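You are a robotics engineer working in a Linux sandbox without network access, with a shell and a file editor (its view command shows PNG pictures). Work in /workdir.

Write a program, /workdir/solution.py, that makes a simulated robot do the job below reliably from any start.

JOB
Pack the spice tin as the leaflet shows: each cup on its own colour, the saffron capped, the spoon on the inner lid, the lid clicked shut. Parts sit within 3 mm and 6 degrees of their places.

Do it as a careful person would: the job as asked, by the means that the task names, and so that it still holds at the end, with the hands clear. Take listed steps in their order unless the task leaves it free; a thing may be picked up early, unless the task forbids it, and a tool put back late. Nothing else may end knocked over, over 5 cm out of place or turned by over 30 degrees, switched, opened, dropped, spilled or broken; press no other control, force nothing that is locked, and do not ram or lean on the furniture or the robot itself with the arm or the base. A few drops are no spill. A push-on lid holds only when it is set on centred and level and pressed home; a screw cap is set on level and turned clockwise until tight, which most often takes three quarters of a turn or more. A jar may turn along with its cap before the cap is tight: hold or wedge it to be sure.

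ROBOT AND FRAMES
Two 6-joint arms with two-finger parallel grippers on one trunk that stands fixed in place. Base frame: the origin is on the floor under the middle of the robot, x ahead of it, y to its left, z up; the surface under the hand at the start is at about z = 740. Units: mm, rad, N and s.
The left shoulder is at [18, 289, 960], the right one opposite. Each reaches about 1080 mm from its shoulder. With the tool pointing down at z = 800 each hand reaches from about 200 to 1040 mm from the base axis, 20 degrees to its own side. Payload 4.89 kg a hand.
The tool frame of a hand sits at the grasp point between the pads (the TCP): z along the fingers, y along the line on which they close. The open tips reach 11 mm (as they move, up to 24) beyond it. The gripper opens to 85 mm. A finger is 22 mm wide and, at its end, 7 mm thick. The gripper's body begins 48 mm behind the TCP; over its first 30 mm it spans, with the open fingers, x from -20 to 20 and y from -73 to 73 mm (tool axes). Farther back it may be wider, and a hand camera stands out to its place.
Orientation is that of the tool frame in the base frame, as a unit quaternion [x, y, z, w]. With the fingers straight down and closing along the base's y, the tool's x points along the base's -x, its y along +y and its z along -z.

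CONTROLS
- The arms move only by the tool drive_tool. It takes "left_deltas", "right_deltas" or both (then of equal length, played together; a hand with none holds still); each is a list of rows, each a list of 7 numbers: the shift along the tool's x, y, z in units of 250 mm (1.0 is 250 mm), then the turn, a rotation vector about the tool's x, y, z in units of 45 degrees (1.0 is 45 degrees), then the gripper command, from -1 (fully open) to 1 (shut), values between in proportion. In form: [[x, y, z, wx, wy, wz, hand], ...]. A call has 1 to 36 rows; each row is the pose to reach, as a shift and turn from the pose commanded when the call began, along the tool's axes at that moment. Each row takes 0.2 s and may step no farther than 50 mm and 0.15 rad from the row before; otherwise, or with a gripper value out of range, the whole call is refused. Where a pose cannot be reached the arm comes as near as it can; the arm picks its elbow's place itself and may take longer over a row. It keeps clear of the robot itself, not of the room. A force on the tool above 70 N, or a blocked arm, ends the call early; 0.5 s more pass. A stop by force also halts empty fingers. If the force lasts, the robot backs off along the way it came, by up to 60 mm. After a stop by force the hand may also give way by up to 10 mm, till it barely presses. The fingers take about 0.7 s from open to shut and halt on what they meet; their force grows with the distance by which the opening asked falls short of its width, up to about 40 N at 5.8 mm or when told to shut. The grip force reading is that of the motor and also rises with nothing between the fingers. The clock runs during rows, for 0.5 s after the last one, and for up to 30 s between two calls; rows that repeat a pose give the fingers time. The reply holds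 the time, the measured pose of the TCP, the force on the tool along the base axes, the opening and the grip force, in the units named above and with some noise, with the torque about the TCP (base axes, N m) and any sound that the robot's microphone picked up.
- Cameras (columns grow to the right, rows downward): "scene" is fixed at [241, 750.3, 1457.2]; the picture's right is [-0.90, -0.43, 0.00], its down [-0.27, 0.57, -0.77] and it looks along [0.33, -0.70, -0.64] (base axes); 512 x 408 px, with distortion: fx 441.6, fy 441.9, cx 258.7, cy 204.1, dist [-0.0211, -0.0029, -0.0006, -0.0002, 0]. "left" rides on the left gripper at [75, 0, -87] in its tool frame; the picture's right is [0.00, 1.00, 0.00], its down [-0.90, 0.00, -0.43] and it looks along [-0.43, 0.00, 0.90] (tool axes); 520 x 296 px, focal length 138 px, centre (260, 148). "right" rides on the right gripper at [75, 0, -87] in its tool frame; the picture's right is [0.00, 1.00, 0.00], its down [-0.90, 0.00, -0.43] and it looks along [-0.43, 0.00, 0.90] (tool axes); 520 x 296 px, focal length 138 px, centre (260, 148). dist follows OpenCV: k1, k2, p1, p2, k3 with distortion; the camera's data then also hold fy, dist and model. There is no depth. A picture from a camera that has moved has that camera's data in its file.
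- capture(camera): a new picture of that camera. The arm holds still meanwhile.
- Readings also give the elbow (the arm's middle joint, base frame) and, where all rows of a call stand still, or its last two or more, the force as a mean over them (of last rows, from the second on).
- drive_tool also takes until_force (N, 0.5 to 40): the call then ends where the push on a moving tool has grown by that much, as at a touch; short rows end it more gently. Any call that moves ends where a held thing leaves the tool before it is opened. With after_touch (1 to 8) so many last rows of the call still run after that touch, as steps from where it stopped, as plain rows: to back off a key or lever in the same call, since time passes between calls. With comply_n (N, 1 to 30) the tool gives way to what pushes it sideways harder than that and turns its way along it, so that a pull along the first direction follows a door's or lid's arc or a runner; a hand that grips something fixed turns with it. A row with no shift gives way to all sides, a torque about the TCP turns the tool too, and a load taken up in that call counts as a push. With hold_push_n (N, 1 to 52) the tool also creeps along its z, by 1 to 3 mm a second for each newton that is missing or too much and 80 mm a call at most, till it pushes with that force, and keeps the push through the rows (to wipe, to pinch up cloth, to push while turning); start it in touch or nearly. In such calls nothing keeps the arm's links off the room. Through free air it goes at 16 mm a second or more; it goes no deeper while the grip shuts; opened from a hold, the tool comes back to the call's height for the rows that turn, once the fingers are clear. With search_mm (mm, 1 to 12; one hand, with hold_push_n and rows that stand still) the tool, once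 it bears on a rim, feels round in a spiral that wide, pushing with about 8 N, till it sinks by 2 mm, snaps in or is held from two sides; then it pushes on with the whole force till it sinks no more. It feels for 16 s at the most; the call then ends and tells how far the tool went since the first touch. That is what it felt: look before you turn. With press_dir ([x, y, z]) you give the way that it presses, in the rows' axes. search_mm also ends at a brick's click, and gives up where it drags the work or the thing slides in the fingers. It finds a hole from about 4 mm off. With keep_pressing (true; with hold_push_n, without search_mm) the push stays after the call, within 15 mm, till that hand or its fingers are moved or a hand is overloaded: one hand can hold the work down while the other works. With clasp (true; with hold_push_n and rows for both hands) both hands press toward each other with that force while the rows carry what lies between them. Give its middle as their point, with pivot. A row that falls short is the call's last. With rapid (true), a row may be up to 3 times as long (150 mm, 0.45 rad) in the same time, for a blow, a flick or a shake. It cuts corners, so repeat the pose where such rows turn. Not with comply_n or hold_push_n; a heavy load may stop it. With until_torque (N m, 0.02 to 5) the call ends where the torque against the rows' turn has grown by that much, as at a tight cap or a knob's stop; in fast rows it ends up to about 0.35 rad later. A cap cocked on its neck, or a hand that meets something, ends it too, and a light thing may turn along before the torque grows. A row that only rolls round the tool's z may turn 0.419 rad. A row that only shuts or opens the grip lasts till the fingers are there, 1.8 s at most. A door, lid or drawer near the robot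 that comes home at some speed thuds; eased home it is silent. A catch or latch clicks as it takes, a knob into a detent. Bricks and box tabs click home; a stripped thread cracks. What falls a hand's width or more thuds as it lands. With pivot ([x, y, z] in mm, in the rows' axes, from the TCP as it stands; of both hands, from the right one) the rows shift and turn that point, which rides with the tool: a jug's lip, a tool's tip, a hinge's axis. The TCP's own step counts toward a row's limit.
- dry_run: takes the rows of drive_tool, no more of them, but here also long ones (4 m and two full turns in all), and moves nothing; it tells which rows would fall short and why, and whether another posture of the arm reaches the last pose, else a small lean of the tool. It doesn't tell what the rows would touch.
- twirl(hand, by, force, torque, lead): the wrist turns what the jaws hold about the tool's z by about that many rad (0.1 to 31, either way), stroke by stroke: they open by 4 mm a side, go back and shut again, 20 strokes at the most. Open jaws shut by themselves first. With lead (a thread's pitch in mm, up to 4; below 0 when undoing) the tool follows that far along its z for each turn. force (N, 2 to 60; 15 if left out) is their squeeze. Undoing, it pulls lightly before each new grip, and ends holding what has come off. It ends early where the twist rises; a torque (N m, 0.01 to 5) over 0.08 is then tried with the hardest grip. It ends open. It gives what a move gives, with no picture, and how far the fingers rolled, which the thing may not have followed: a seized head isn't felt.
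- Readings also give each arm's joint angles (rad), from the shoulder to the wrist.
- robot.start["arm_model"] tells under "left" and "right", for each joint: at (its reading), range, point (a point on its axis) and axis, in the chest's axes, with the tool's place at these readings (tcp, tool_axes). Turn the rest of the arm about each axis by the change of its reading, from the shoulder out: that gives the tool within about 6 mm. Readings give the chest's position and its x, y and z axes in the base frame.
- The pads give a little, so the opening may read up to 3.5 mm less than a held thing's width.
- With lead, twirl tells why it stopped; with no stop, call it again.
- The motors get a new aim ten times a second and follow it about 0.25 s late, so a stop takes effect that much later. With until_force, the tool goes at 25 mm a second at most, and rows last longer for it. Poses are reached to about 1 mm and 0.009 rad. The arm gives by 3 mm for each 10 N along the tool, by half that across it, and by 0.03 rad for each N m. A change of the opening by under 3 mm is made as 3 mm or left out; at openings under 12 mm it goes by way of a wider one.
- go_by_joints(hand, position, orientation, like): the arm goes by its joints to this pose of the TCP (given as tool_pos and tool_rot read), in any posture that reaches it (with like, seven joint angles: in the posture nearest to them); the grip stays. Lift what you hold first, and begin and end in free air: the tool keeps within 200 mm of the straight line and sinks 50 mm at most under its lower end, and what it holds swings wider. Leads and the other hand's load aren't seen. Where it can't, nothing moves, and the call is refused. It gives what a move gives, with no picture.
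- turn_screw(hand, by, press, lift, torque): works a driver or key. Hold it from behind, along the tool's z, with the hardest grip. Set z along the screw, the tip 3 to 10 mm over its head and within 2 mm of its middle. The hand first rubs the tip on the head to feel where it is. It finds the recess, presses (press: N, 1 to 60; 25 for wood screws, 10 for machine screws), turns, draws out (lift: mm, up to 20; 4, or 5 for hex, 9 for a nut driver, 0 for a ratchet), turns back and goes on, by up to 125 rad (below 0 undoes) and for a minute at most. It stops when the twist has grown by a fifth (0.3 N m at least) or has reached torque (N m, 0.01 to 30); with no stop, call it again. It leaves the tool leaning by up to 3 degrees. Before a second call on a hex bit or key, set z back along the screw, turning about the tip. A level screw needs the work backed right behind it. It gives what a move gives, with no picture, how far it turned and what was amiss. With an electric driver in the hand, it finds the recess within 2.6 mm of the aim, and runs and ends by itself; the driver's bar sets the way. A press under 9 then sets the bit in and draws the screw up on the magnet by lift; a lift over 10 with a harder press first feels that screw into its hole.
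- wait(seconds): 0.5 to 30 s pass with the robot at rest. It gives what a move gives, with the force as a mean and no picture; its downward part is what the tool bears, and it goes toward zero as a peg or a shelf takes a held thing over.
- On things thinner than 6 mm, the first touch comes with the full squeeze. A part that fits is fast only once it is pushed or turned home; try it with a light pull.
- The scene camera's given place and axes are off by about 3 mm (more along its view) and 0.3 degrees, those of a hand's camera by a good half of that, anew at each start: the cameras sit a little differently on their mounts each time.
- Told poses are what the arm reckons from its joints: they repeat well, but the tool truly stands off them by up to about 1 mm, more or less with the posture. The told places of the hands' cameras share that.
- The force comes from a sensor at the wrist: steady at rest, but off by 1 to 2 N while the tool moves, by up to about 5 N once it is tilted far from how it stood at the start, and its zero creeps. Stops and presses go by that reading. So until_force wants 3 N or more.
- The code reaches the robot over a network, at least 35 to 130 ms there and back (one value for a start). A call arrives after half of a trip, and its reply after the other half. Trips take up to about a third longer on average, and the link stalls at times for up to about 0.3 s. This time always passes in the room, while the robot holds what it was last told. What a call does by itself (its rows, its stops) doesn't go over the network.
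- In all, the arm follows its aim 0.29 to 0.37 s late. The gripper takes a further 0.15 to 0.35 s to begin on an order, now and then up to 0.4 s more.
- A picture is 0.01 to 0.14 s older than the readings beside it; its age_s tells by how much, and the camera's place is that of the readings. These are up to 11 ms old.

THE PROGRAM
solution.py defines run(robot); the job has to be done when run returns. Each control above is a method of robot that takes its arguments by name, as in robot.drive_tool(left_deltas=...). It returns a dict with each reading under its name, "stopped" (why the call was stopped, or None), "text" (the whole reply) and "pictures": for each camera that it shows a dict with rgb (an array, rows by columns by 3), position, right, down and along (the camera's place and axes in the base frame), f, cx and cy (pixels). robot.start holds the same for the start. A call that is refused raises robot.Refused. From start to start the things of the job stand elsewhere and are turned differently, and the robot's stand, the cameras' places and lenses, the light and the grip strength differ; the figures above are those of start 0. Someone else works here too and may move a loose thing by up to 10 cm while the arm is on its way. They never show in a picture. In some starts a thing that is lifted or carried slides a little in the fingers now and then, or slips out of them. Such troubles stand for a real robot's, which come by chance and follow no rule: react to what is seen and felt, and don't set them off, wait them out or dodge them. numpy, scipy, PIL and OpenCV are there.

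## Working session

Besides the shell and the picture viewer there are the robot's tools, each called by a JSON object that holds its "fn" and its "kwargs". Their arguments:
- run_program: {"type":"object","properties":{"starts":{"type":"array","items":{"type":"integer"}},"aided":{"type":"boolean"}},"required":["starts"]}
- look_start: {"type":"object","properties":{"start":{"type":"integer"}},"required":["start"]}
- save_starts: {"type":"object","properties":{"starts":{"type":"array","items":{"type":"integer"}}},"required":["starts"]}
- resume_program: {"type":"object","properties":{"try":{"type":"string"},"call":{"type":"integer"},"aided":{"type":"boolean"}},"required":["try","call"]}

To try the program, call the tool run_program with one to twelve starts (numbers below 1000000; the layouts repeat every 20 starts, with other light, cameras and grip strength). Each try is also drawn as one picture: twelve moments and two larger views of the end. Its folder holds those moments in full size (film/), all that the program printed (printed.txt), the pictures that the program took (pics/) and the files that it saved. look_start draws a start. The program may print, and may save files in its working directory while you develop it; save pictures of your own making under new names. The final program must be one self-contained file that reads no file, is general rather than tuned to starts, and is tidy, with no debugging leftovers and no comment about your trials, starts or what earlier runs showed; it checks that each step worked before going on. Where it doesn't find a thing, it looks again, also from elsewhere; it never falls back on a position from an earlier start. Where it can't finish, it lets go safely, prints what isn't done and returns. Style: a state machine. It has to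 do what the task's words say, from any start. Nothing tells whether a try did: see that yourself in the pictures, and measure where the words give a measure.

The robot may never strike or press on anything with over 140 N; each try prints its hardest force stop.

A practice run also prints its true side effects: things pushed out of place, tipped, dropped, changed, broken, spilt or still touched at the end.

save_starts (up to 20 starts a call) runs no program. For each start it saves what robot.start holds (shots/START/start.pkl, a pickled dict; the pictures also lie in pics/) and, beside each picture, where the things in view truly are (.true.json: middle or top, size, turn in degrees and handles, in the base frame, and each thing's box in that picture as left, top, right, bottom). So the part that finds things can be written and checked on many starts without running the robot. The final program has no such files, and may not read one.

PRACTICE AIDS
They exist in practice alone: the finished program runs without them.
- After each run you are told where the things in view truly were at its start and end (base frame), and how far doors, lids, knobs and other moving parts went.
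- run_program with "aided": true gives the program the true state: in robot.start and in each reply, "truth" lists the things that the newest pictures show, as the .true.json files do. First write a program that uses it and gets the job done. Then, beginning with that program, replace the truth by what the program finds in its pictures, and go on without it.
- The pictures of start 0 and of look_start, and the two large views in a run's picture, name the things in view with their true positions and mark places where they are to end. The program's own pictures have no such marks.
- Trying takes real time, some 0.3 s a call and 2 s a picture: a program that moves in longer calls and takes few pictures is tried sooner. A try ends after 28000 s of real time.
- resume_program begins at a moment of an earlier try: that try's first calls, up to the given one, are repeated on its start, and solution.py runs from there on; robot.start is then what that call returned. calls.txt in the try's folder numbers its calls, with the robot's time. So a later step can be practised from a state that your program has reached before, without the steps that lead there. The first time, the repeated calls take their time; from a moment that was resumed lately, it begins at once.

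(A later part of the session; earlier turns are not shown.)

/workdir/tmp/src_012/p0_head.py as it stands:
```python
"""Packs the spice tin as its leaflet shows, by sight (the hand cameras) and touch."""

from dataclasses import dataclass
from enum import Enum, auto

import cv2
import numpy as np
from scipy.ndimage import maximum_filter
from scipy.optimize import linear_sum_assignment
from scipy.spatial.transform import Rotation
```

```bash
cd /workdir && cat dbg.sh; grep -v "^survey\|^    fit\|^    press\|^    lift" runs/018_start61/debug.txt | sed 's/stopped in row.*as m[a-z]* *//; s/Tq \[[^]]*\]//' | cut -c1-190
```

```text
#!/bin/bash
for r in "$@"; do echo $r; grep -v '^survey' $r/debug.txt | sed 's/stopped in row \([0-9]*\).*as muc/touch \1/' | cut -c1-200; done
tin [689.5  10.2 808. ] tilt 0.0 yaw 0.1 sc 0.77 TRUE [690.  10. 779.] tilt 0 yaw -90.0 z [750.0, 808.0] [array([ 0.1,  0.8, -1.3]), array([-0.7,  0.5, -2.6])]
== saffron (left) call 39 t=67 pic 17
    located [475.1 378.2 784.3] tilt 18.5 yaw 0.0 sc 0.85 TRUE [482. 378. 766.] tilt 17 yaw 24.0 z [737.0, 794.0]
    could_go [474.7 378.2 785.6] -90 [ -0.2 -18.5   0. ] False
    grip ACROSS w 48 at [  6.4  -0.  -10. ] yaw -0 lean [-0.2  0.   0. ] open 68
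    set_down call 56 swing 19
    could_go [557.7 290.1 778.8] 0 [-0.  18.5 -0. ] True
    ! call 59 [557.8 289.8 778.9] F [-0.9 -0.1  0.9]  gap 47.7 t 114.0 []
== saffron (left) call 68 t=130 pic 25
    fallen pic 25 (array([555.8, 289.3, 770. ]), 'tilt 0 sc 0.70') TRUE [557. 290. 770.] tilt 0 yaw 24.0 z [750.0, 790.0]
    located [555.7 289.8 789.6] tilt 0.0 yaw 0.0 sc 0.96 TRUE [557. 290. 770.] tilt 0 yaw 24.0 z [750.0, 790.0]
    grip FROM_TOP w 48 at [0.  0.  1.3] yaw 0 lean [0. 0. 0.] open 68
    DROP r 81 [635.5  71.6 863.3]
saffron: let go for practice
== saffron (left) call 93 t=178 pic 31
    fallen pic 31 (array([652.1,  64.6, 778.1]), 'tilt 13 sc 0.55') TRUE [659.  65. 774.] tilt 0 yaw 31.0 z [754.0, 794.0]
    fallen pic 35 (array([656.5,  67.4, 773.8]), 'tilt 6 sc 0.62') TRUE [659.  65. 774.] tilt 0 yaw 31.0 z [754.0, 794.0]
    located [657.8  65.7 793.4] tilt 0.0 yaw 0.0 sc 0.88 TRUE [659.  65. 774.] tilt 0 yaw 31.0 z [754.0, 794.0]
    grip FROM_TOP w 48 at [0.  0.  1.3] yaw -60 lean [0. 0. 0.] open 68
    ! call 125 [688.8  11.2 795.1] F [ 0.3 -0.1  0.3]  gap 48.1 t 247.3 []
== cap (right) call 136 t=270 pic 45
    located [ 820.  -110.3  762.5] tilt 0.0 yaw -1.0 sc 0.62 TRUE [ 820. -110.  756.] tilt 0 yaw 90.0 z [750.0, 763.0]
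    grip FROM_TOP w 53 at [ 0.  0. 10.] yaw -1 lean [0. 0. 0.] open 70
    DROP r 91 [723.5 -73.6 844.2]
cap: let go for practice
== cap (right) call 161 t=313 pic 50
    fallen pic 50 (array([719.9, -31.8, 775.3]), 'tilt 174 sc 0.55') TRUE [720. -32. 774.] tilt 180 yaw -99.0 z [768.0, 781.0]
    fallen pic 54 (array([720.1, -33.7, 775.7]), 'tilt 171 sc 0.55') TRUE [720. -32. 774.] tilt 180 yaw -99.0 z [768.0, 781.0]
    located [720.6 -34.5 769.5] tilt 171.4 yaw 0.0 sc 0.55 TRUE [720. -32. 774.] tilt 180 yaw -99.0 z [768.0, 781.0]
    grip ACROSS w 53 at [-0.4  0.8 22.4] yaw -55 lean [-0.2  0.3  0. ] open 70
    hand_over call 187 swing 171
    taker [-0.  -0.1 -0.5] yaw -40 [-65.7  54.7   0. ] F [0.3 1.5 0.6] gap 55.3
    set_down call 198 swing 0
    ! call 201 [574.7 250.  776.8] F [-0.1  0.   0.4]  gap 55.3 t 410.7 []
== cap (left) call 210 t=427 pic 63
    fallen pic 63 (array([573.6, 249.8, 756.2]), 'tilt 0 sc 0.66') TRUE [575. 250. 756.] tilt 0 yaw -76.0 z [750.0, 763.0]
    located [573.6 249.8 761.6] tilt 0.0 yaw -0.3 sc 0.58 TRUE [575. 250. 756.] tilt 0 yaw -76.0 z [750.0, 763.0]
    grip FROM_TOP w 53 at [ 0.  0. 13.] yaw -0 lean [0. 0. 0.] open 70
    ! call 235 [688.8  11.  809.6] F [-0.3  0.   1. ]  gap 53.2 t 473.8 []
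    ! call 236 [689.5  10.9 807.9] F [-2.9  1.2 13.9]  gap 53.2 t 476.1  ['heard: snap']
    tin(3) [688.5  10.5 808. ] tilt 0.0 yaw 0.1 sc 0.50 d [-0.3 -0.1] TRUE [690.  10. 779.] tilt 0 yaw
== cinnamon (right) call 248 t=500 pic 73
    located [ 533.8 -279.2  790.2] tilt 0.0 yaw 0.0 sc 0.92 TRUE [ 534. -279.  770.] tilt 0 yaw 171.0 z [750.0, 790.0]
    grip FROM_TOP w 48 at [0.  0.  1.3] yaw 0 lean [0. 0. 0.] open 68
    DROP r 96 [620.4 -57.  863.7]
cinnamon: let go for practice
    set_down call 270 swing 0
    ! call 273 [ 556.5 -249.6  805.5] F [-0.5  0.2 -0.2]  gap 47.1 t 547.4 []
== cinnamon (right) call 282 t=563 pic 81
    fallen pic 81 (array([ 557.1, -250.4,  770. ]), 'tilt 0 sc 0.75') TRUE [ 557. -250.  770.] tilt 0 yaw 171.0 z [750.0, 790.0]
    located [ 556.8 -250.1  790.5] tilt 0.0 yaw 0.0 sc 0.97 TRUE [ 557. -250.  770.] tilt 0 yaw 171.0 z [750.0, 790.0]
    grip FROM_TOP w 48 at [0.  0.  1.3] yaw 0 lean [0. 0. 0.] open 68
    ! call 304 [721.9  66.2 796. ] F [-1.3  0.2  1.2]  gap 47.1 t 605.4 []
== cardamom (left) call 315 t=626 pic 91
    located [572.6 396.2 789.1] tilt 0.0 yaw 0.0 sc 0.94 TRUE [574. 396. 770.] tilt 0 yaw -176.0 z [750.0, 790.0]
    grip FROM_TOP w 48 at [0.  0.  1.3] yaw 0 lean [0. 0. 0.] open 68
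    ! call 339 [752.   10.6 794.2] F [-0.5 -0.3  0.5]  gap 48.1 t 670.1 []
== pepper (right) call 350 t=692 pic 100
    located [ 589.9 -156.1  790.6] tilt 0.0 yaw 0.0 sc 0.95 TRUE [ 590. -156.  770.] tilt 0 yaw -133.0 z [750.0, 790.0]
    grip FROM_TOP w 48 at [0.  0.  1.3] yaw 0 lean [0. 0. 0.] open 68
    DROP r 105 [644.1 -84.  864.9]
pepper: let go for practice
== pepper (right) call 372 t=730 pic 105
    fallen pic 105 (array([ 629.3, -109.8,  774. ]), 'tilt 90 sc 0.52') TRUE [ 631. -108.  774.] tilt 90 yaw 151.0 z [745.0, 803.0]
    fallen pic 109 (array([ 629.3, -109.2,  774. ]), 'tilt 90 sc 0.54') TRUE [ 631. -108.  774.] tilt 90 yaw 151.0 z [745.0, 803.0]
    located [639.2 -91.8 774. ] tilt 90.0 yaw 0.0 sc 0.54 TRUE [ 631. -108.  774.] tilt 90 yaw 151.0 z [745.0, 803.0]
    grip ACROSS w 48 at [-10.  -17.3   9. ] yaw 60 lean [-0.1 -0.3  0. ] open 68
    hand_over call 399 swing 90
    taker [-0.2  0.4 -0.1] yaw -40 [-34.2  28.6   0. ] F [-0.4  0.5  0.4] gap 48.1
    set_down call 410 swing 0
    ! call 413 [ 554.7 -109.6  789.3] F [-0.8 -0.6  0.5]  gap 48.1 t 822.5 []
== pepper (right) call 424 t=844 pic 118
    fallen pic 118 (array([ 554.9, -110. ,  770. ]), 'tilt 180 sc 0.52') TRUE [ 555. -110.  770.] tilt 180 yaw 75.0 z [750.0, 790.0]
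    located [ 554.9 -110.   750. ] tilt 180.0 yaw 0.0 sc 0.52 TRUE [ 555. -110.  770.] tilt 180 yaw 75.0 z [750.0, 790.0]
    grip ACROSS w 48 at [ 0.  0. 29.] yaw 0 lean [0. 0. 0.] open 68
    hand_over call 442 swing 180
    taker [ 0.4  0.2 -0.8] yaw -40 [-68.8  57.3   0. ] F [-1.  -0.7  0.9] gap 48.1
    set_down call 455 swing 0
    ! call 458 [ 555.3 -110.7  791.9] F [-0.7 -0.4  0.8]  gap 48.1 t 921.2 []
== pepper (right) call 469 t=942 pic 127
    fallen pic 127 (array([ 555.6, -111.6,  770. ]), 'tilt 0 sc 0.72') TRUE [ 555. -111.  770.] tilt 0 yaw 165.0 z [750.0, 790.0]
    located [ 555.2 -111.   790.6] tilt 0.0 yaw 0.0 sc 0.96 TRUE [ 555. -111.  770.] tilt 0 yaw 165.0 z [750.0, 790.0]
    grip FROM_TOP w 48 at [0.  0.  1.3] yaw 0 lean [0. 0. 0.] open 68
    ! call 496 [721.6 -46.  796.1] F [-1.6  0.9  1.5]  gap 48.1 t 992.7 []
== ginger (right) call 505 t=1007 pic 137
    located [536.9 155.2 790. ] tilt 0.0 yaw -0.0 sc 0.73 TRUE [537. 155. 770.] tilt 0 yaw -27.0 z [750.0, 790.0]
    grip FROM_TOP w 48 at [0.  0.  1.3] yaw -0 lean [0. 0. 0.] open 68
    slide [ 0.2  0.  -1.9] [ 0. -1.  0.] expect [657.9 -44.6 863.6] TRUE [658. -45. 842.] tilt 1 yaw 28.0 z [821.0, 862.0]
    ! call 531 [658.  -44.7 796.1] F [-1.4  0.9  1. ]  gap 47.7 t 1049.0 []
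== turmeric (right) call 540 t=1064 pic 146
    located [ 529.2 -397.5  789.6] tilt 0.0 yaw 0.0 sc 0.89 TRUE [ 529. -397.  770.] tilt 0 yaw 140.0 z [750.0, 790.0]
    grip FROM_TOP w 48 at [0.  0.  1.3] yaw 0 lean [0. 0. 0.] open 68
    ! call 566 [625.6   9.4 795.1] F [-1.3  1.5  0.9]  gap 47.7 t 1109.1 []
== sugar (left) call 577 t=1131 pic 155
    located [628.2 161.  788.3] tilt 0.0 yaw -0.0 sc 0.71 TRUE [629. 161. 770.] tilt 0 yaw -7.0 z [750.0, 790.0]
    grip FROM_TOP w 48 at [0.  0.  1.3] yaw -10 lean [0. 0. 0.] open 68
    DROP r 105 [684.6 115.  863.5]
sugar: let go for practice
== sugar (left) call 600 t=1170 pic 160
    fallen pic 160 (array([680.4, 143.7, 774. ]), 'tilt 90 sc 0.48') TRUE [682. 144. 774.] tilt 90 yaw 7.0 z [746.0, 802.0]
    fallen pic 164 (array([680.3, 145.1, 774. ]), 'tilt 90 sc 0.48') TRUE [682. 144. 774.] tilt 90 yaw 7.0 z [746.0, 802.0]
    located [677.9 164.9 774. ] tilt 90.0 yaw 0.0 sc 0.48 TRUE [682. 144. 774.] tilt 90 yaw 7.0 z [746.0, 802.0]
    could_go [680.8 145.1 783. ] 97 [-0.4  3.1  0. ] True
    grip ACROSS w 48 at [  2.9 -19.8   9. ] yaw 97 lean [-0.4  3.1  0. ] open 68
    hand_over call 625 swing 90
    taker [ 0.1 -0.2 -0.4] yaw 40 [34.8 29.1  0. ] F [0.3 3.  1.1] gap 48.1
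    set_down call 638 swing 0
    ! call 641 [ 556.2 -109.1  792.8] F [-1.5  1.7  1.8]  gap 48.1 t 1262.7 []
== sugar (left) call 653 t=1284 pic 173
    fallen pic 173 (array([ 554.7, -109.6,  770. ]), 'tilt 0 sc 0.52') TRUE [ 556. -109.  770.] tilt 0 yaw -163.0 z [750.0, 790.0]
    located [ 555.1 -108.9  789.4] tilt 0.0 yaw -0.0 sc 0.64 TRUE [ 556. -109.  770.] tilt 0 yaw -163.0 z [750.0, 790.0]
    grip FROM_TOP w 48 at [0.  0.  1.3] yaw -0 lean [0. 0. 0.] open 68
    slide [ 0.3  0.  -1.8] [ 0.  -1.6  0. ] expect [656.9  64.8 864.2] TRUE [657.  64. 843.] tilt 0 yaw 137.0 z [823.0, 863.0]
    ! call 677 [656.4  65.8 795.1] F [-0.7  0.2  0.5]  gap 48.1 t 1331.0 []
    tin(3) [688.3  10.5 808. ] tilt 0.0 yaw 0.1 sc 0.33 d [ 0.2 -0. ] TRUE [690.  10. 779.] tilt 0 yaw
== inner lid (right) call 695 t=1364 pic 186
    located [ 747.2 -345.6  753.9] tilt 0.0 yaw 1.9 sc 0.65 TRUE [ 747. -345.  758.] tilt 0 yaw 163.0 z [750.0, 767.0]
    grip FROM_TOP w 41 at [ 0.  0. 24.] yaw 2 lean [0. 0. 0.] open 62
    ! call 716 [689.9  10.1 827.9] F [-0.9  1.9  0.5]  gap 40.9 t 1401.2 []
== spoon (right) call 725 t=1417 pic 195
    located [524.5 -22.2 769.2] tilt 0.0 yaw 105.0 sc 0.80 TRUE [523.8 -21.4 760. ] tilt 0 yaw 104.0 z [750.0, 769.0]
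    grip FROM_TOP w 10 at [-9.  33.8 16.5] yaw -75 lean [0. 0. 0.] open 26
    DROP r 108 [582.8  26.4 867.2]
spoon: let go for practice
== spoon (right) call 749 t=1453 pic 200
    fallen pic 200 (array([603.3,  14.1, 820.4]), 'tilt 59 sc 0.62') TRUE [607.5  12.3 810. ] tilt 59 yaw 151.0 z [775.0, 844.0]
    fallen pic 204 (array([603.4,  13.7, 820.5]), 'tilt 61 sc 0.65') TRUE [607.5  12.3 810. ] tilt 59 yaw 151.0 z [775.0, 844.0]
    located [604.1  22.2 825.2] tilt 61.1 yaw 135.0 sc 0.65 TRUE [607.5  12.3 810. ] tilt 59 yaw 151.0 z [775.0, 844.0]
    could_go [609.1  19.9 840.8] -83 [-16.7  15.3   0. ] True
    grip ACROSS w 32 at [ 5.  -2.3 15.6] yaw -83 lean [-16.7  15.3   0. ] open 50
    set_down call 776 swing 45
    could_go [ 545.6 -105.1  775.3] -90 [44.7  0.  -0. ] True
    ! call 779 [ 546.7 -104.5  775.2] F [-0.1  2.7  0.1]  gap 31.9 t 1520.2 []
== spoon (right) call 788 t=1536 pic 212
    fallen pic 212 (array([547.3, -91.4, 759.8]), 'tilt 0 sc 0.76') TRUE [546.8 -90.2 760. ] tilt 0 yaw 126.0 z [750.0, 769.0]
    located [547.2 -91.5 769.1] tilt 0.0 yaw 126.6 sc 0.81 TRUE [546.8 -90.2 760. ] tilt 0 yaw 126.0 z [750.0, 769.0]
    grip FROM_TOP w 10 at [-20.9  28.1  16.5] yaw -53 lean [0. 0. 0.] open 26
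    ! call 814 [689.1 -25.9 838.1] F [-1.3  1.4  1.8]  gap 10.1 t 1582.1 []
== lid (left) call 833 t=1616 pic 225
    located [780.7 388.7 780.1] tilt 4.6 yaw -0.1 sc 0.65 TRUE [782. 389. 778.] tilt 5 yaw 120.0 z [736.0, 820.0]
    could_go [781.6 390.9 810. ] 0 [-4.2  1.8  0. ] True
    grip FROM_TOP w 30 at [ 0.9  2.2 29.9] yaw -0 lean [-4.2  1.8  0. ] open 52
    ! call 855 [688.9  10.8 858.4] F [-0.5  0.3 -2.4]  gap 29.6 t 1655.9 []
    ! call 858 [689.5  10.3 852.7] F [-5.3  3.3 30.4]  gap 29.6 t 1663.0  ['heard: snap']
The tin is packed and shut.
```

```bash
cd /workdir && cat > dbg.sh <<'E'
#!/bin/bash
for r in "$@"; do echo $r; grep -v "^survey\|^    fit\|^    press\|^    lift" $r/debug.txt | sed 's/stopped in row.*as m[a-z]* *//; s/Tq \[[^]]*\]//; s/array(//; s/ z \[[^]]*\]//' | cut -c1-170; done
E
./dbg.sh runs/018_start72 | awk '/^==/{h=$0; buf=""; p=0} {buf=buf"\n"$0} /fallen|DROP|: /{p=1} {if(p){printf "%s",buf; buf=""}}' | cut -c1-150
```

```text
== saffron (left) call 39 t=65 pic 17
    located [491.1 334.2 789.4] tilt 0.0 yaw 0.0 sc 0.90 TRUE [491. 333. 770.] tilt 0 yaw 39.0
    grip FROM_TOP w 48 at [0.  0.  1.3] yaw 0 lean [0. 0. 0.] open 68
    DROP r 111 [540.2 160.  863.8]
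saffron: let go for practice
== saffron (left) call 62 t=110 pic 22
    fallen pic 22 ([508.6, 159. , 774. ]), 'tilt 90 sc 0.50') TRUE [509. 159. 774.] tilt 90 yaw 67.0
    fallen pic 26 ([508.7, 159.5, 774. ]), 'tilt 90 sc 0.50') TRUE [509. 159. 774.] tilt 90 yaw 67.0
    located [527.3 152.  774. ] tilt 90.0 yaw 0.0 sc 0.50 TRUE [509. 159. 774.] tilt 90 yaw 67.0
    grip ACROSS w 48 at [-18.6   7.2   9. ] yaw -22 lean [ 2.  -0.8  0. ] open 68
    hand_over call 87 swing 90
    taker [ 0.1 -0.4  0.2] yaw 40 [34.6 28.8  0. ] F [-0.5  0.  -1.6] gap 47.7
    set_down call 98 swing 0
    ! call 101 [616.2 -69.9 790. ] F [-0.9  0.3  0.4]  gap 47.7 t 200.6 []
== saffron (left) call 113 t=222 pic 35
    fallen pic 35 ([615.6, -69.1, 770. ]), 'tilt 180 sc 0.47') TRUE [616. -71. 770.] tilt 180 yaw 90.0
    located [615.6 -69.1 750. ] tilt 180.0 yaw 0.0 sc 0.47 TRUE [616. -71. 770.] tilt 180 yaw 90.0
    grip ACROSS w 48 at [ 0.  0. 29.] yaw 0 lean [0. 0. 0.] open 68
    hand_over call 129 swing 180
    taker [ 0.2 -0.1  0.5] yaw 40 [69.3 57.7  0. ] F [-2.6 -1.8 -2.3] gap 48.0
    set_down call 140 swing 0
    ! call 143 [616.9 -69.5 792.6] F [-0.5 -0.2 -0.4]  gap 48.0 t 293.4 []
== saffron (left) call 155 t=314 pic 44
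    fallen pic 44 ([615. , -70.1, 770. ]), 'tilt 0 sc 0.66') TRUE [615. -71. 770.] tilt 0 yaw 30.0
    located [615.7 -69.8 790. ] tilt 0.0 yaw 0.0 sc 0.89 TRUE [615. -71. 770.] tilt 0 yaw 30.0
    grip FROM_TOP w 48 at [0.  0.  1.3] yaw 0 lean [0. 0. 0.] open 68
    ! call 179 [640.1 111.3 795.8] F [-0.3  0.5  0.3]  gap 47.7 t 359.1 []
== cap (left) call 188 t=375 pic 54
    located [633.7 264.1 763.1] tilt 0.0 yaw -0.8 sc 0.61 TRUE [634. 263. 756.] tilt 0 yaw -72.0
    grip FROM_TOP w 53 at [ 0.  0. 10.] yaw -61 lean [0. 0. 0.] open 70
    DROP r 94 [595.  193.7 844.5]
cap: let go for practice
== cap (left) call 210 t=411 pic 59
    fallen pic 59 ([616.6, 155.8, 775. ]), 'tilt 175 sc 0.63') TRUE [616. 155. 774.] tilt 180 yaw 91.0
    fallen pic 63 ([615.6, 156.1, 775.9]), 'tilt 177 sc 0.67') TRUE [616. 155. 774.] tilt 180 yaw 91.0
    located [615.3 156.3 769.6] tilt 176.8 yaw 0.0 sc 0.67 TRUE [616. 155. 774.] tilt 180 yaw 91.0
    grip ACROSS w 53 at [ 0.2 -0.3 22.4] yaw -32 lean [ 0.2 -0.1  0. ] open 70
    hand_over call 234 swing 177
    taker [-0.1  0.1  0.4] yaw 40 [72.9 60.9  0. ] F [-4.6 -1.  -2.3] gap 54.7
    set_down call 247 swing 0
    ! call 250 [616.3 -69.8 773.7] F [-1.1 -0.4  0.6]  gap 54.7 t 503.8 []
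== cap (left) call 262 t=525 pic 72
    fallen pic 72 ([615.4, -69.5, 756.2]), 'tilt 0 sc 0.65') TRUE [615. -70. 756.] tilt 0 yaw -3.0
    located [615.8 -69.6 761.8] tilt 0.0 yaw -0.6 sc 0.59 TRUE [615. -70. 756.] tilt 0 yaw -3.0
    grip FROM_TOP w 53 at [ 0.  0. 13.] yaw 29 lean [0. 0. 0.] open 70
    ! call 285 [641.  111.4 810. ] F [0.  0.6 1.3]  gap 54.1 t 566.8 []
    ! call 286 [641.2 111.4 808.4] F [-2.  -0.5 13.1]  gap 54.1 t 569.1  ['heard: snap']
== cinnamon (left) call 296 t=586 pic 82
    located [ 526.4 -234.9  789.6] tilt 0.0 yaw 0.0 sc 0.93 TRUE [ 526. -236.  770.] tilt 0 yaw 81.0
    grip FROM_TOP w 48 at [0.  0.  1.3] yaw 0 lean [0. 0. 0.] open 68
    DROP r 76 [608.2  42.3 862.2]
cinnamon: let go for practice
== cinnamon (left) call 317 t=621 pic 87
    fallen pic 87 ([608.2,  55.4, 782.1]), 'tilt 107 sc 0.43') TRUE [608.  54. 782.] tilt 73 yaw 122.0
    fallen pic 91 ([608.3,  55.4, 782.8]), 'tilt 107 sc 0.43') TRUE [608.  54. 782.] tilt 73 yaw 122.0
    located [603.6  36.8 777. ] tilt 106.8 yaw 0.0 sc 0.43 TRUE [608.  54. 782.] tilt 73 yaw 122.0
    could_go [609.2  55.2 791.7] -103 [1.2 5.2 0. ] True
    grip ACROSS w 48 at [ 5.6 18.4 14.7] yaw -103 lean [1.2 5.2 0. ] open 61
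    hand_over call 344 swing 107
    taker [-0.2  0.  -0.3] yaw 40 [41.  34.2  0. ] F [-2.5 -0.6 -2. ] gap 47.7
    set_down call 358 swing 0
    ! call 361 [615.7 -68.3 790.8] F [-1.1  0.1  1.1]  gap 47.7 t 716.1 []
== cinnamon (left) call 372 t=736 pic 100
    fallen pic 100 ([614.4, -68.6, 770. ]), 'tilt 180 sc 0.50') TRUE [614. -70. 770.] tilt 180 yaw -71.0
    located [614.4 -68.6 750. ] tilt 180.0 yaw 0.0 sc 0.50 TRUE [614. -70. 770.] tilt 180 yaw -71.0
    grip ACROSS w 48 at [ 0.  0. 29.] yaw 0 lean [0. 0. 0.] open 68
    hand_over call 390 swing 180
    taker [ 0.4 -0.1  0. ] yaw 40 [69.3 57.4  0. ] F [-3.6 -0.5 -4. ] gap 48.0
    set_down call 402 swing 0
    ! call 405 [616.8 -69.5 792.1] F [-1.4 -0.6  0.4]  gap 48.0 t 810.5 []
== cinnamon (left) call 416 t=831 pic 109
    fallen pic 109 ([614.8, -69.9, 770. ]), 'tilt 0 sc 0.67') TRUE [615. -71. 770.] tilt 0 yaw -169.0
    located [615.3 -69.6 790.1] tilt 0.0 yaw 0.0 sc 0.93 TRUE [615. -71. 770.] tilt 0 yaw -169.0
    grip FROM_TOP w 48 at [0.  0.  1.3] yaw 0 lean [0. 0. 0.] open 68
    ! call 440 [671.5 166.8 795.5] F [-0.7  0.3  0.9]  gap 47.7 t 876.2 []
== pepper (left) call 481 t=948 pic 128
    located [ 428.  -282.3  785.1] tilt 15.5 yaw 0.0 sc 0.87 TRUE [ 433. -283.  766.] tilt 17 yaw -150.0
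    could_go [ 427.7 -282.3  786.4] -90 [  0.1 -15.5   0. ] True
    grip FROM_TOP w 48 at [-0.3 -0.   1.3] yaw -90 lean [  0.1 -15.5   0. ] open 68
    DROP r 71 [593.6  56.5 862.8]
pepper: let go for practice
== pepper (left) call 507 t=994 pic 133
    fallen pic 133 ([605.9,  54. , 785.5]), 'tilt 35 sc 0.59') TRUE [606.  53. 783.] tilt 36 yaw -114.0
    fallen pic 137 ([606.4,  55. , 782.9]), 'tilt 36 sc 0.61') TRUE [606.  53. 783.] tilt 36 yaw -114.0
    located [616.7  60.5 799.1] tilt 36.0 yaw 0.0 sc 0.61 TRUE [606.  53. 783.] tilt 36 yaw -114.0
    could_go [617.4  60.8 800.2] 50 [-16.9  31.8   0. ] False
    could_go [610.5  55.9 797.3] -141 [-3.8 16.1  0. ] True
    grip ACROSS w 48 at [-6.2 -4.5 -1.8] yaw -141 lean [-3.8 16.1  0. ] open 55
    set_down call 534 swing 20
    could_go [613.7 -74.4 784.6] -120 [ 17.6 -10.2  -0. ] True
    ! call 537 [613.9 -74.9 784.1] F [-0.6  0.1  0.5]  gap 48.0 t 1062.4 []
== pepper (left) call 546 t=1076 pic 146
    fallen pic 146 ([615.4, -70.5, 770. ]), 'tilt 0 sc 0.68') TRUE [615. -71. 770.] tilt 0 yaw -100.0
    located [615.8 -70.2 790. ] tilt 0.0 yaw 0.0 sc 0.94 TRUE [615. -71. 770.] tilt 0 yaw -100.0
    grip FROM_TOP w 48 at [0.  0.  1.3] yaw 0 lean [0. 0. 0.] open 68
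    ! call 571 [671.8  55.7 795.2] F [-0.5  0.6  0.8]  gap 47.7 t 1125.0 []
== sugar (left) call 646 t=1252 pic 174
    located [770.3 231.6 790.4] tilt 0.0 yaw -0.0 sc 0.59 TRUE [770. 230. 770.] tilt 0 yaw -83.0
    grip FROM_TOP w 48 at [0.  0.  1.3] yaw -0 lean [0. 0. 0.] open 68
    DROP r 114 [716.7 196.4 863.2]
sugar: let go for practice
== sugar (left) call 670 t=1290 pic 179
    fallen pic 179 ([732. , 197.5, 774. ]), 'tilt 90 sc 0.55') TRUE [733. 197. 774.] tilt 90 yaw -50.0
    fallen pic 183 ([733.9, 197.8, 774. ]), 'tilt 90 sc 0.49') TRUE [733. 197. 774.] tilt 90 yaw -50.0
    located [718.8 184.7 774. ] tilt 90.0 yaw 0.0 sc 0.49 TRUE [733. 197. 774.] tilt 90 yaw -50.0
    grip ACROSS w 48 at [15.2 13.   9. ] yaw -139 lean [0.7 0.6 0. ] open 68
    hand_over call 697 swing 90
    taker [ 0.6  0.5 -0.2] yaw 40 [34.7 28.9  0. ] F [-3.4  0.5 -1.4] gap 47.7
    set_down call 710 swing 0
    ! call 713 [616.8 -69.3 791.4] F [-1.  -0.2 -0.7]  gap 47.7 t 1387.9 []
== sugar (left) call 724 t=1408 pic 192
    fallen pic 192 ([615. , -69.3, 770. ]), 'tilt 180 sc 0.51') TRUE [615. -71. 770.] tilt 180 yaw 39.0
    located [615.  -69.3 750. ] tilt 180.0 yaw 0.0 sc 0.51 TRUE [615. -71. 770.] tilt 180 yaw 39.0
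    grip ACROSS w 48 at [ 0.  0. 29.] yaw 0 lean [0. 0. 0.] open 68
    hand_over call 742 swing 180
    taker [ 0.5 -0.1  0.3] yaw 39 [69.4 57.4  0. ] F [-3.1  0.  -3.9] gap 48.0
    set_down call 755 swing 0
    ! call 758 [617.  -69.2 792.2] F [-0.6  0.   0. ]  gap 48.0 t 1484.2 []
== sugar (left) call 769 t=1504 pic 201
    fallen pic 201 ([615.8, -68.9, 770. ]), 'tilt 0 sc 0.60') TRUE [616. -70. 770.] tilt 0 yaw 81.0
    located [616.5 -68.8 790.3] tilt 0.0 yaw -0.0 sc 0.74 TRUE [616. -70. 770.] tilt 0 yaw 81.0
    grip FROM_TOP w 48 at [0.  0.  1.3] yaw -0 lean [0. 0. 0.] open 68
    slide [ 0.3  0.  -1.4] [ 0. -2.  0.] expect [608.1 166.5 863.7] TRUE [608. 166. 842.] tilt 0 yaw 21.0
    ! call 794 [607.9 165.7 796.3] F [-0.4  0.3  1.4]  gap 47.2 t 1550.2 []
== spoon (left) call 846 t=1642 pic 223
    located [525.9 -39.1 770.3] tilt 0.0 yaw 176.8 sc 0.81 TRUE [525. -40. 760.] tilt 0 yaw 177.0
    grip FROM_TOP w 10 at [-34.9   2.   16.5] yaw -3 lean [0. 0. 0.] open 26
    ! call 863 [539.1  55.7 866.4] F [-0.5  0.3  0.2]  gap 0.0 t 1673.3  ['heard: thud']
    DROP r 114 [539.1  55.7 866.4]
spoon: let go for practice
== spoon (left) call 867 t=1678 pic 228
    fallen pic 228 ([640.6, 110.5, 808.7]), 'tilt 10 sc 0.56') TRUE [275.1 -11.2  10. ] tilt 0 yaw -117.0
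    fallen pic 232 ([640.6, 111.6, 815.4]), 'tilt 32 sc 0.56') TRUE [275.1 -11.2  10. ] tilt 0 yaw -117.0
    located [644.2 115.3 823.7] tilt 31.8 yaw 234.0 sc 0.56 TRUE [275.1 -11.2  10. ] tilt 0 yaw -117.0
    could_go [633.2  97.1 856. ] 54 [-23.   21.9   0. ] True
    grip FROM_TOP w 10 at [-11.  -18.3  32.3] yaw 54 lean [-23.   21.9   0. ] open 26
spoon: it has been moved
== spoon (left) call 888 t=1725 pic 237
    fallen pic 237 ([640.3, 111.2, 815.8]), 'tilt 27 sc 0.58') TRUE [275.1 -11.2  10. ] tilt 0 yaw -117.0
    located [636.7 108.1 824.1] tilt 23.0 yaw 146.2 sc 0.16 TRUE [275.1 -11.2  10. ] tilt 0 yaw -117.0
    could_go [603.5 123.1 837.3] -34 [ 17.1 -15.4   0. ] True
    grip FROM_TOP w 10 at [-33.1  15.   13.2] yaw -34 lean [ 17.1 -15.4   0. ] open 20
spoon: it has been moved
== spoon (left) call 901 t=1754 pic 242
    fallen pic 242 ([640. , 111.3, 815.7]), 'tilt 35 sc 0.56') TRUE [275.1 -11.2  10. ] tilt 0 yaw -117.0
    located [634.4 110.8 823.7] tilt 34.8 yaw 117.0 sc 0.56 TRUE [275.1 -11.2  10. ] tilt 0 yaw -117.0
spoon: the fingers have no room beside it
== spoon (left) call 912 t=1778 pic 246
    fallen pic 246 ([640. , 111.5, 816.6]), 'tilt 37 sc 0.55') TRUE [275.1 -11.2  10. ] tilt 0 yaw -117.0
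    located [644.  115.7 824.4] tilt 36.5 yaw 57.0 sc 0.55 TRUE [275.1 -11.2  10. ] tilt 0 yaw -117.0
spoon: the fingers have no room beside it
== spoon (left) call 923 t=1801 pic 250
    fallen pic 250 ([640.4, 110.7, 813.8]), 'tilt 29 sc 0.57') TRUE [275.1 -11.2  10. ] tilt 0 yaw -117.0
    located [636.3 115.  822.6] tilt 22.1 yaw 98.6 sc 0.19 TRUE [275.1 -11.2  10. ] tilt 0 yaw -117.0
spoon: the fingers have no room beside it
== spoon (left) call 934 t=1822 pic 254
    fallen pic 254 ([640.3, 111.4, 815.2]), 'tilt 32 sc 0.56') TRUE [275.1 -11.2  10. ] tilt 0 yaw -117.0
    located [635.2 110.6 823.5] tilt 31.7 yaw 297.0 sc 0.56 TRUE [275.1 -11.2  10. ] tilt 0 yaw -117.0
    could_go [641.   77.8 843.1] -63 [  5.1 -31.3   0. ] True
    grip FROM_TOP w 10 at [  5.7 -32.8  19.6] yaw -63 lean [  5.1 -31.3   0. ] open 26
spoon: the fingers did not shut on it
== spoon (left) call 953 t=1859 pic 259
    fallen pic 259 ([639.6, 112.1, 817.1]), 'tilt 38 sc 0.55') TRUE [275.1 -11.2  10. ] tilt 0 yaw -117.0
    located [635.9 107.4 824.7] tilt 38.0 yaw 42.0 sc 0.55 TRUE [275.1 -11.2  10. ] tilt 0 yaw -117.0
    could_go [651.3 116.9 858.9] 42 [ 30.2 -23.1   0. ] True
    grip FROM_TOP w 10 at [15.4  9.6 34.2] yaw 42 lean [ 30.2 -23.1   0. ] open 26
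spoon: it has been moved
== spoon (left) call 966 t=1889 pic 264
    fallen pic 264 ([640.6, 107.8, 808.9]), 'tilt 10 sc 0.57') TRUE [275.1 -11.2  10. ] tilt 0 yaw -117.0
    located [642.7 106.4 817.2] tilt 0.0 yaw 308.6 sc 0.12 TRUE [275.1 -11.2  10. ] tilt 0 yaw -117.0
    grip FROM_TOP w 10 at [ 21.9 -27.3  16.5] yaw -51 lean [0. 0. 0.] open 26
spoon: it has been moved
== spoon (left) call 979 t=1917 pic 269
    fallen pic 269 ([638.6, 110.1, 808.7]), 'tilt 2 sc 0.56') TRUE [275.1 -11.2  10. ] tilt 0 yaw -117.0
    located [636.1 110.9 823.2] tilt 10.6 yaw 30.7 sc 0.15 TRUE [275.1 -11.2  10. ] tilt 0 yaw -117.0
    could_go [662.6 128.6 845.1] 31 [  0.8 -10.5   0. ] True
    grip FROM_TOP w 10 at [26.5 17.6 22. ] yaw 31 lean [  0.8 -10.5   0. ] open 26
spoon: it has been moved
== spoon (left) call 992 t=1945 pic 274
    fallen pic 274 ([639.7, 111.5, 815.8]), 'tilt 35 sc 0.56') TRUE [275.1 -11.2  10. ] tilt 0 yaw -117.0
    located [635.4 108.  823.8] tilt 35.2 yaw 42.0 sc 0.56 TRUE [275.1 -11.2  10. ] tilt 0 yaw -117.0
    could_go [648.9 121.5 857.4] 42 [ 21.9 -27.5   0. ] False
spoon: the fingers have no room beside it
Not done: spoon, lid
```

```bash
cd /workdir && cat build.sh && wc -l src/*.py && cat src/p0_head.py src/p1_core.py
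```

```text
#!/bin/bash
cd /workdir
python3 - "$@" <<'P'
import sys,glob
parts=[open(f).read().strip('\n') for f in sorted(glob.glob('src/p*.py'))]
s=parts[0]+'\n\n'+'\n\n\n'.join(parts[1:])+'\n'
for extra in sys.argv[1:]: s+=open(f'tmp/{extra}.py').read()
open('solution.py','w').write(s)
P
python3 -c "import solution" && wc -l solution.py
   14 src/p0_head.py
  231 src/p1_core.py
  366 src/p2_things.py
  174 src/p2z_fallen.py
  387 src/p3_hand.py
  527 src/p4_job.py
 1699 total
"""Packs the spice tin as its leaflet shows, by sight (the hand cameras) and touch."""

from collections import Counter
from copy import copy
from dataclasses import dataclass
from enum import Enum, auto
from itertools import product

import cv2
import numpy as np
from scipy.ndimage import maximum_filter
from scipy.optimize import linear_sum_assignment
from scipy.spatial.transform import Rotation

# ------------------------------------------------------------------ geometry helpers

UP = np.array([0.0, 0.0, 1.0])
FINGERS_DOWN = np.diag([-1.0, 1.0, -1.0])
# The hand camera's place and its right, down and along axes (as columns) in the tool frame.
CAMERA_AT = np.array([75.0, 0.0, -87.0])
CAMERA_AXES = np.array([[0.0, -0.903, -0.43], [1.0, 0.0, 0.0], [0.0, -0.43, 0.903]])


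def turn(rotvec):
    return Rotation.from_rotvec(np.asarray(rotvec, float)).as_matrix()


def about_z(degrees):
    return turn(UP * np.radians(degrees))


def toward(degrees):
    """Level unit vector at this heading."""
    a = np.radians(degrees)
    return np.array([np.cos(a), np.sin(a), 0.0])


def heading_of(v):
    return np.degrees(np.arctan2(v[1], v[0]))


def wrap(degrees, period=360.0):
    return (degrees + period / 2) % period - period / 2


def unit(v):
    return v / (np.linalg.norm(v, axis=-1, keepdims=True) + 1e-9)


def lean_of(axis):
    """The level rotation vector that takes the vertical to this axis."""
    return toward(heading_of(axis) + 90) * np.arctan2(np.hypot(axis[0], axis[1]), axis[2])


def yaw_and_lean(axes):
    """Splits a rotation into a turn about the vertical and a lean that follows it."""
    lean = lean_of(axes[:, 2])
    return heading_of(turn(-lean) @ axes[:, 0]), lean


def at_height(p, z):
    return np.array([p[0], p[1], z], float)


def apart(a, b):
    """Level distance."""
    return np.hypot(a[0] - b[0], a[1] - b[1])


def tip_reach(gap):
    """How far the fingertips stand out beyond the TCP at this opening."""
    return float(np.interp(gap, [0, 20, 30, 40, 48, 54, 60, 70, 85],
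                           [24.0, 24.2, 23.8, 22.5, 21.3, 20.2, 18.7, 16.3, 11.0]))


def circle(radius, height=0.0, count=48, centre=(0.0, 0.0)):
    """Points and tangents (count x 2 x 3) of a level circle."""
    a = (np.arange(count) + 0.5) * 2 * np.pi / count
    c, s = np.cos(a), np.sin(a)
    points = np.stack([centre[0] + radius * c, centre[1] + radius * s, height + 0 * a], 1)
    return np.stack([points, np.stack([-s, c, 0 * a], 1)], 1)


def line(a, b, count):
    """Points and tangents of a straight edge."""
    a, b = np.asarray(a, float), np.asarray(b, float)
    points = a + np.linspace(0, 1, count)[:, None] * (b - a)
    return np.stack([points, np.broadcast_to((b - a) / np.linalg.norm(b - a), points.shape)], 1)


def placed(curves, position, axes):
    out = curves @ axes.T
    out[:, 0] += position
    return out


# ------------------------------------------------------------------ pictures

YELLOW = np.array([0.3, 0.7, -1.0], np.float32)


class View:
    """One picture of a hand camera, ready for edge and colour measurements."""

    def __init__(self, picture, gap, mount=None):
        self.f = float(picture["f"])
        self.middle = np.array([picture["cx"], picture["cy"]], float) - 0.5
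        self.told_at = np.array(picture["position"], float)
        self.told_axes = Rotation.from_matrix(
            np.array([picture["right"], picture["down"], picture["along"]], float).T).as_matrix()
        self.tool_axes = self.told_axes @ Rotation.from_matrix(CAMERA_AXES).as_matrix().T
        self.tool_at = self.told_at - self.tool_axes @ CAMERA_AT
        self.remount(np.zeros(6) if mount is None else mount)
        self.rgb = np.asarray(picture["rgb"], np.float32)
        self.clear = self._clear_of_gripper(gap)
        self.frame = np.ones_like(self.clear)
        self.brightness = float(np.log(np.median(self.rgb[self.clear > 0], 0) + 8).mean())
        self.smooth = cv2.GaussianBlur(self.rgb, (0, 0), 0.6)
        soft = cv2.GaussianBlur(self.rgb, (0, 0), 0.8)
        gx = cv2.Scharr(soft, cv2.CV_32F, 1, 0) / 32
        gy = cv2.Scharr(soft, cv2.CV_32F, 0, 1) / 32
        power = (gx * gx + gy * gy).sum(2)
        self.faint = 3.0 * float(np.sqrt(np.median(power[self.clear > 0]))) + 1.0
        # Edge directions as doubled angles, so that dark-to-light and light-to-dark count alike.
        flow = np.dstack([(gx * gx - gy * gy).sum(2), (2 * gx * gy).sum(2)])
        flow = cv2.GaussianBlur(flow, (0, 0), 0.9)
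        flow /= (cv2.GaussianBlur(power, (0, 0), 0.9) + self.faint ** 2)[..., None]
        self.flow = np.dstack([flow * self.clear[..., None], self.clear])

    def remount(self, mount):
        """Corrects the told camera place by a shift and a turn in the camera's own axes."""
        self.at = self.told_at + self.told_axes @ mount[:3]
        self.axes = self.told_axes @ turn(mount[3:])

    def _clear_of_gripper(self, gap):
        inner, tip = gap / 2, tip_reach(gap)
        pad = [(11.5, y, z) for y in (inner - 0.5, inner + 8.5) for z in (tip + 0.5, tip - 40)]
        knuckle = [(15, y, z) for y in (inner, inner + 17) for z in (tip - 36, tip - 50)]
        links = knuckle + [(20, inner * 0.8 + 2, tip - 47), (20, 1, -72), (20, 70, -80),
                           (15, inner * 0.6 + 48, -45)]
        body = [(30, y, z) for y in (-45, 45) for z in (-51, -90)]
        clear = np.ones(self.rgb.shape[:2], np.uint8)
        for solid in (pad, links, body):
            corners = np.array(solid + [(-x, y, z) for x, y, z in solid], float)
            for side in (1, -1):
                uv = self.pixels(self.tool_at + (corners * [1, side, 1]) @ self.tool_axes.T)
                cv2.fillConvexPoly(clear, cv2.convexHull(np.round(uv).astype(np.int32)), 0)
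        return cv2.erode(clear, np.ones((5, 5), np.uint8), borderValue=0).astype(np.float32)

    def hide(self, points):
        """Leaves out the part of the picture that the convex hull of these points covers."""
        cover = np.zeros(self.clear.shape, np.uint8)
        cv2.fillConvexPoly(cover, cv2.convexHull(np.round(self.pixels(points)).astype(np.int32)), 1)
        free = 1 - cv2.dilate(cover, np.ones((5, 5), np.uint8))
        self.clear = self.clear * free
        self.flow = self.flow * free[..., None]

    def without(self, curves):
        """A copy in which the edges that run along these curves (a point for each mm) are wiped out."""
        uv, n, _ = self.outline(curves)
        inside = self.sample(self.frame, uv[:, None])[:, 0] > 0.99
        (u, v), n = np.round(uv[inside]).astype(int).T, n[inside]
        known = np.zeros_like(self.flow)
        known[v, u, :2] = np.stack([n[:, 0] ** 2 - n[:, 1] ** 2, 2 * n[:, 0] * n[:, 1]], 1)
        known = 5 * cv2.GaussianBlur(known, (0, 0), 1.3)
        known /= np.maximum(np.linalg.norm(known, axis=-1, keepdims=True), 1)
        view = copy(self)
        view.flow = self.flow - np.maximum((self.flow * known).sum(-1, keepdims=True), 0) * known
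        return view

    def blurred(self, width):
        view = copy(self)
        view.flow = cv2.GaussianBlur(self.flow, (0, 0), width)
        return view

    def pixels(self, points):
        at, axes, middle = (x.astype(points.dtype) for x in (self.at, self.axes, self.middle))
        q = (points - at) @ axes
        return middle + self.f * q[..., :2] / np.maximum(q[..., 2:], 1.0)

    def outline(self, curves):
        """Pixels, unit normals and the tangents' lengths, in the picture, of points with tangents."""
        uv = self.pixels(curves[..., 0, :])
        t = 10 * (self.pixels(curves[..., 0, :] + 0.1 * curves[..., 1, :]) - uv)
        length = np.hypot(t[..., 0], t[..., 1]) + 1e-9
        return uv, np.stack([-t[..., 1] / length, t[..., 0] / length], -1), length

    @staticmethod
    def sample(image, uv, how=cv2.INTER_LINEAR):
        grid = np.ascontiguousarray(uv, np.float32).reshape(-1, uv.shape[-2], 2)
        parts = [cv2.remap(image, grid[i:i + 30000], None, how) for i in range(0, len(grid), 30000)]
        return np.concatenate(parts).reshape(uv.shape[:-1] + image.shape[2:])

    def support(self, curves, by_length=False):
        """How well picture edges run along these curves (up to 1), and the share of them in view."""
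        uv, n, length = self.outline(curves)
        s = self.sample(self.flow, uv)
        if by_length:
            s *= (length / length.mean(-1, keepdims=True))[..., None]
        along = s[..., 0] * (n[..., 0] ** 2 - n[..., 1] ** 2) + s[..., 1] * 2 * n[..., 0] * n[..., 1]
        seen = s[..., 2].mean(-1)
        return along.mean(-1) / np.maximum(seen, 0.4), seen

    def colours(self, points):
        """The colours at those of the points that are in view."""
        uv = self.pixels(points)
        return self.sample(self.smooth, uv)[self.sample(self.clear, uv) > 0.99]

    def edge_offsets(self, uv, normal, width, steel):
        """For each outline point, the way along its normal to the nearby edge, and a weight.

        Where steel is set, only a change from grey (inside) to wood (outside) is an edge."""
        t = np.linspace(-2.5, 2.5, 21) * width
        grid = uv[:, None] + normal[:, None] * t[:, None]
        slope = (self.sample(self.smooth, grid + 0.5 * normal[:, None], cv2.INTER_CUBIC)
                 - self.sample(self.smooth, grid - 0.5 * normal[:, None], cv2.INTER_CUBIC))
        power = np.where(steel[:, None], 9 * np.maximum(slope @ YELLOW, 0) ** 2, (slope ** 2).sum(-1))
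        power = power * np.exp(-0.5 * (t / width) ** 2)
        total = power.sum(1) + 1e-6
        weight = total / (total + 10 * self.faint ** 2)
        clear = self.sample(self.clear, uv[:, None])[:, 0] > 0.99
        return (power @ t) / total, weight * clear


def fit_edges(views, curves_of, steel, start, spread, widths=(2.5, 2.0, 1.5, 1.5, 1.2, 1.2, 1.2, 1.2), prior=None):
    """Fits the parameters of curves_of(parameters, view) to the edges in the views.

    spread says how far each parameter may be expected to lie from prior (or from start)."""
    x = np.array(start, float)
    prior = x.copy() if prior is None else np.asarray(prior, float)
    spread = np.asarray(spread, float)
    for width in widths:
        normal_matrix = np.eye(len(x))
        pull = (prior - x) / spread
        for view in views:
            uv, normal, _ = view.outline(curves_of(x, view))
            offset, weight = view.edge_offsets(uv, normal, width, steel)
            weight = 2.0 * weight / (1 + (offset / width) ** 2)
            slopes = np.stack([
                ((view.pixels(curves_of(x + 0.01 * step, view)[:, 0]) - uv) * normal).sum(1) / 0.01
                for step in np.diag(spread)], 1)
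            normal_matrix += slopes.T @ (slopes * weight[:, None])
            pull += slopes.T @ (weight * offset * 1.4)
        x += np.linalg.solve(normal_matrix, pull) * spread
    return x
```

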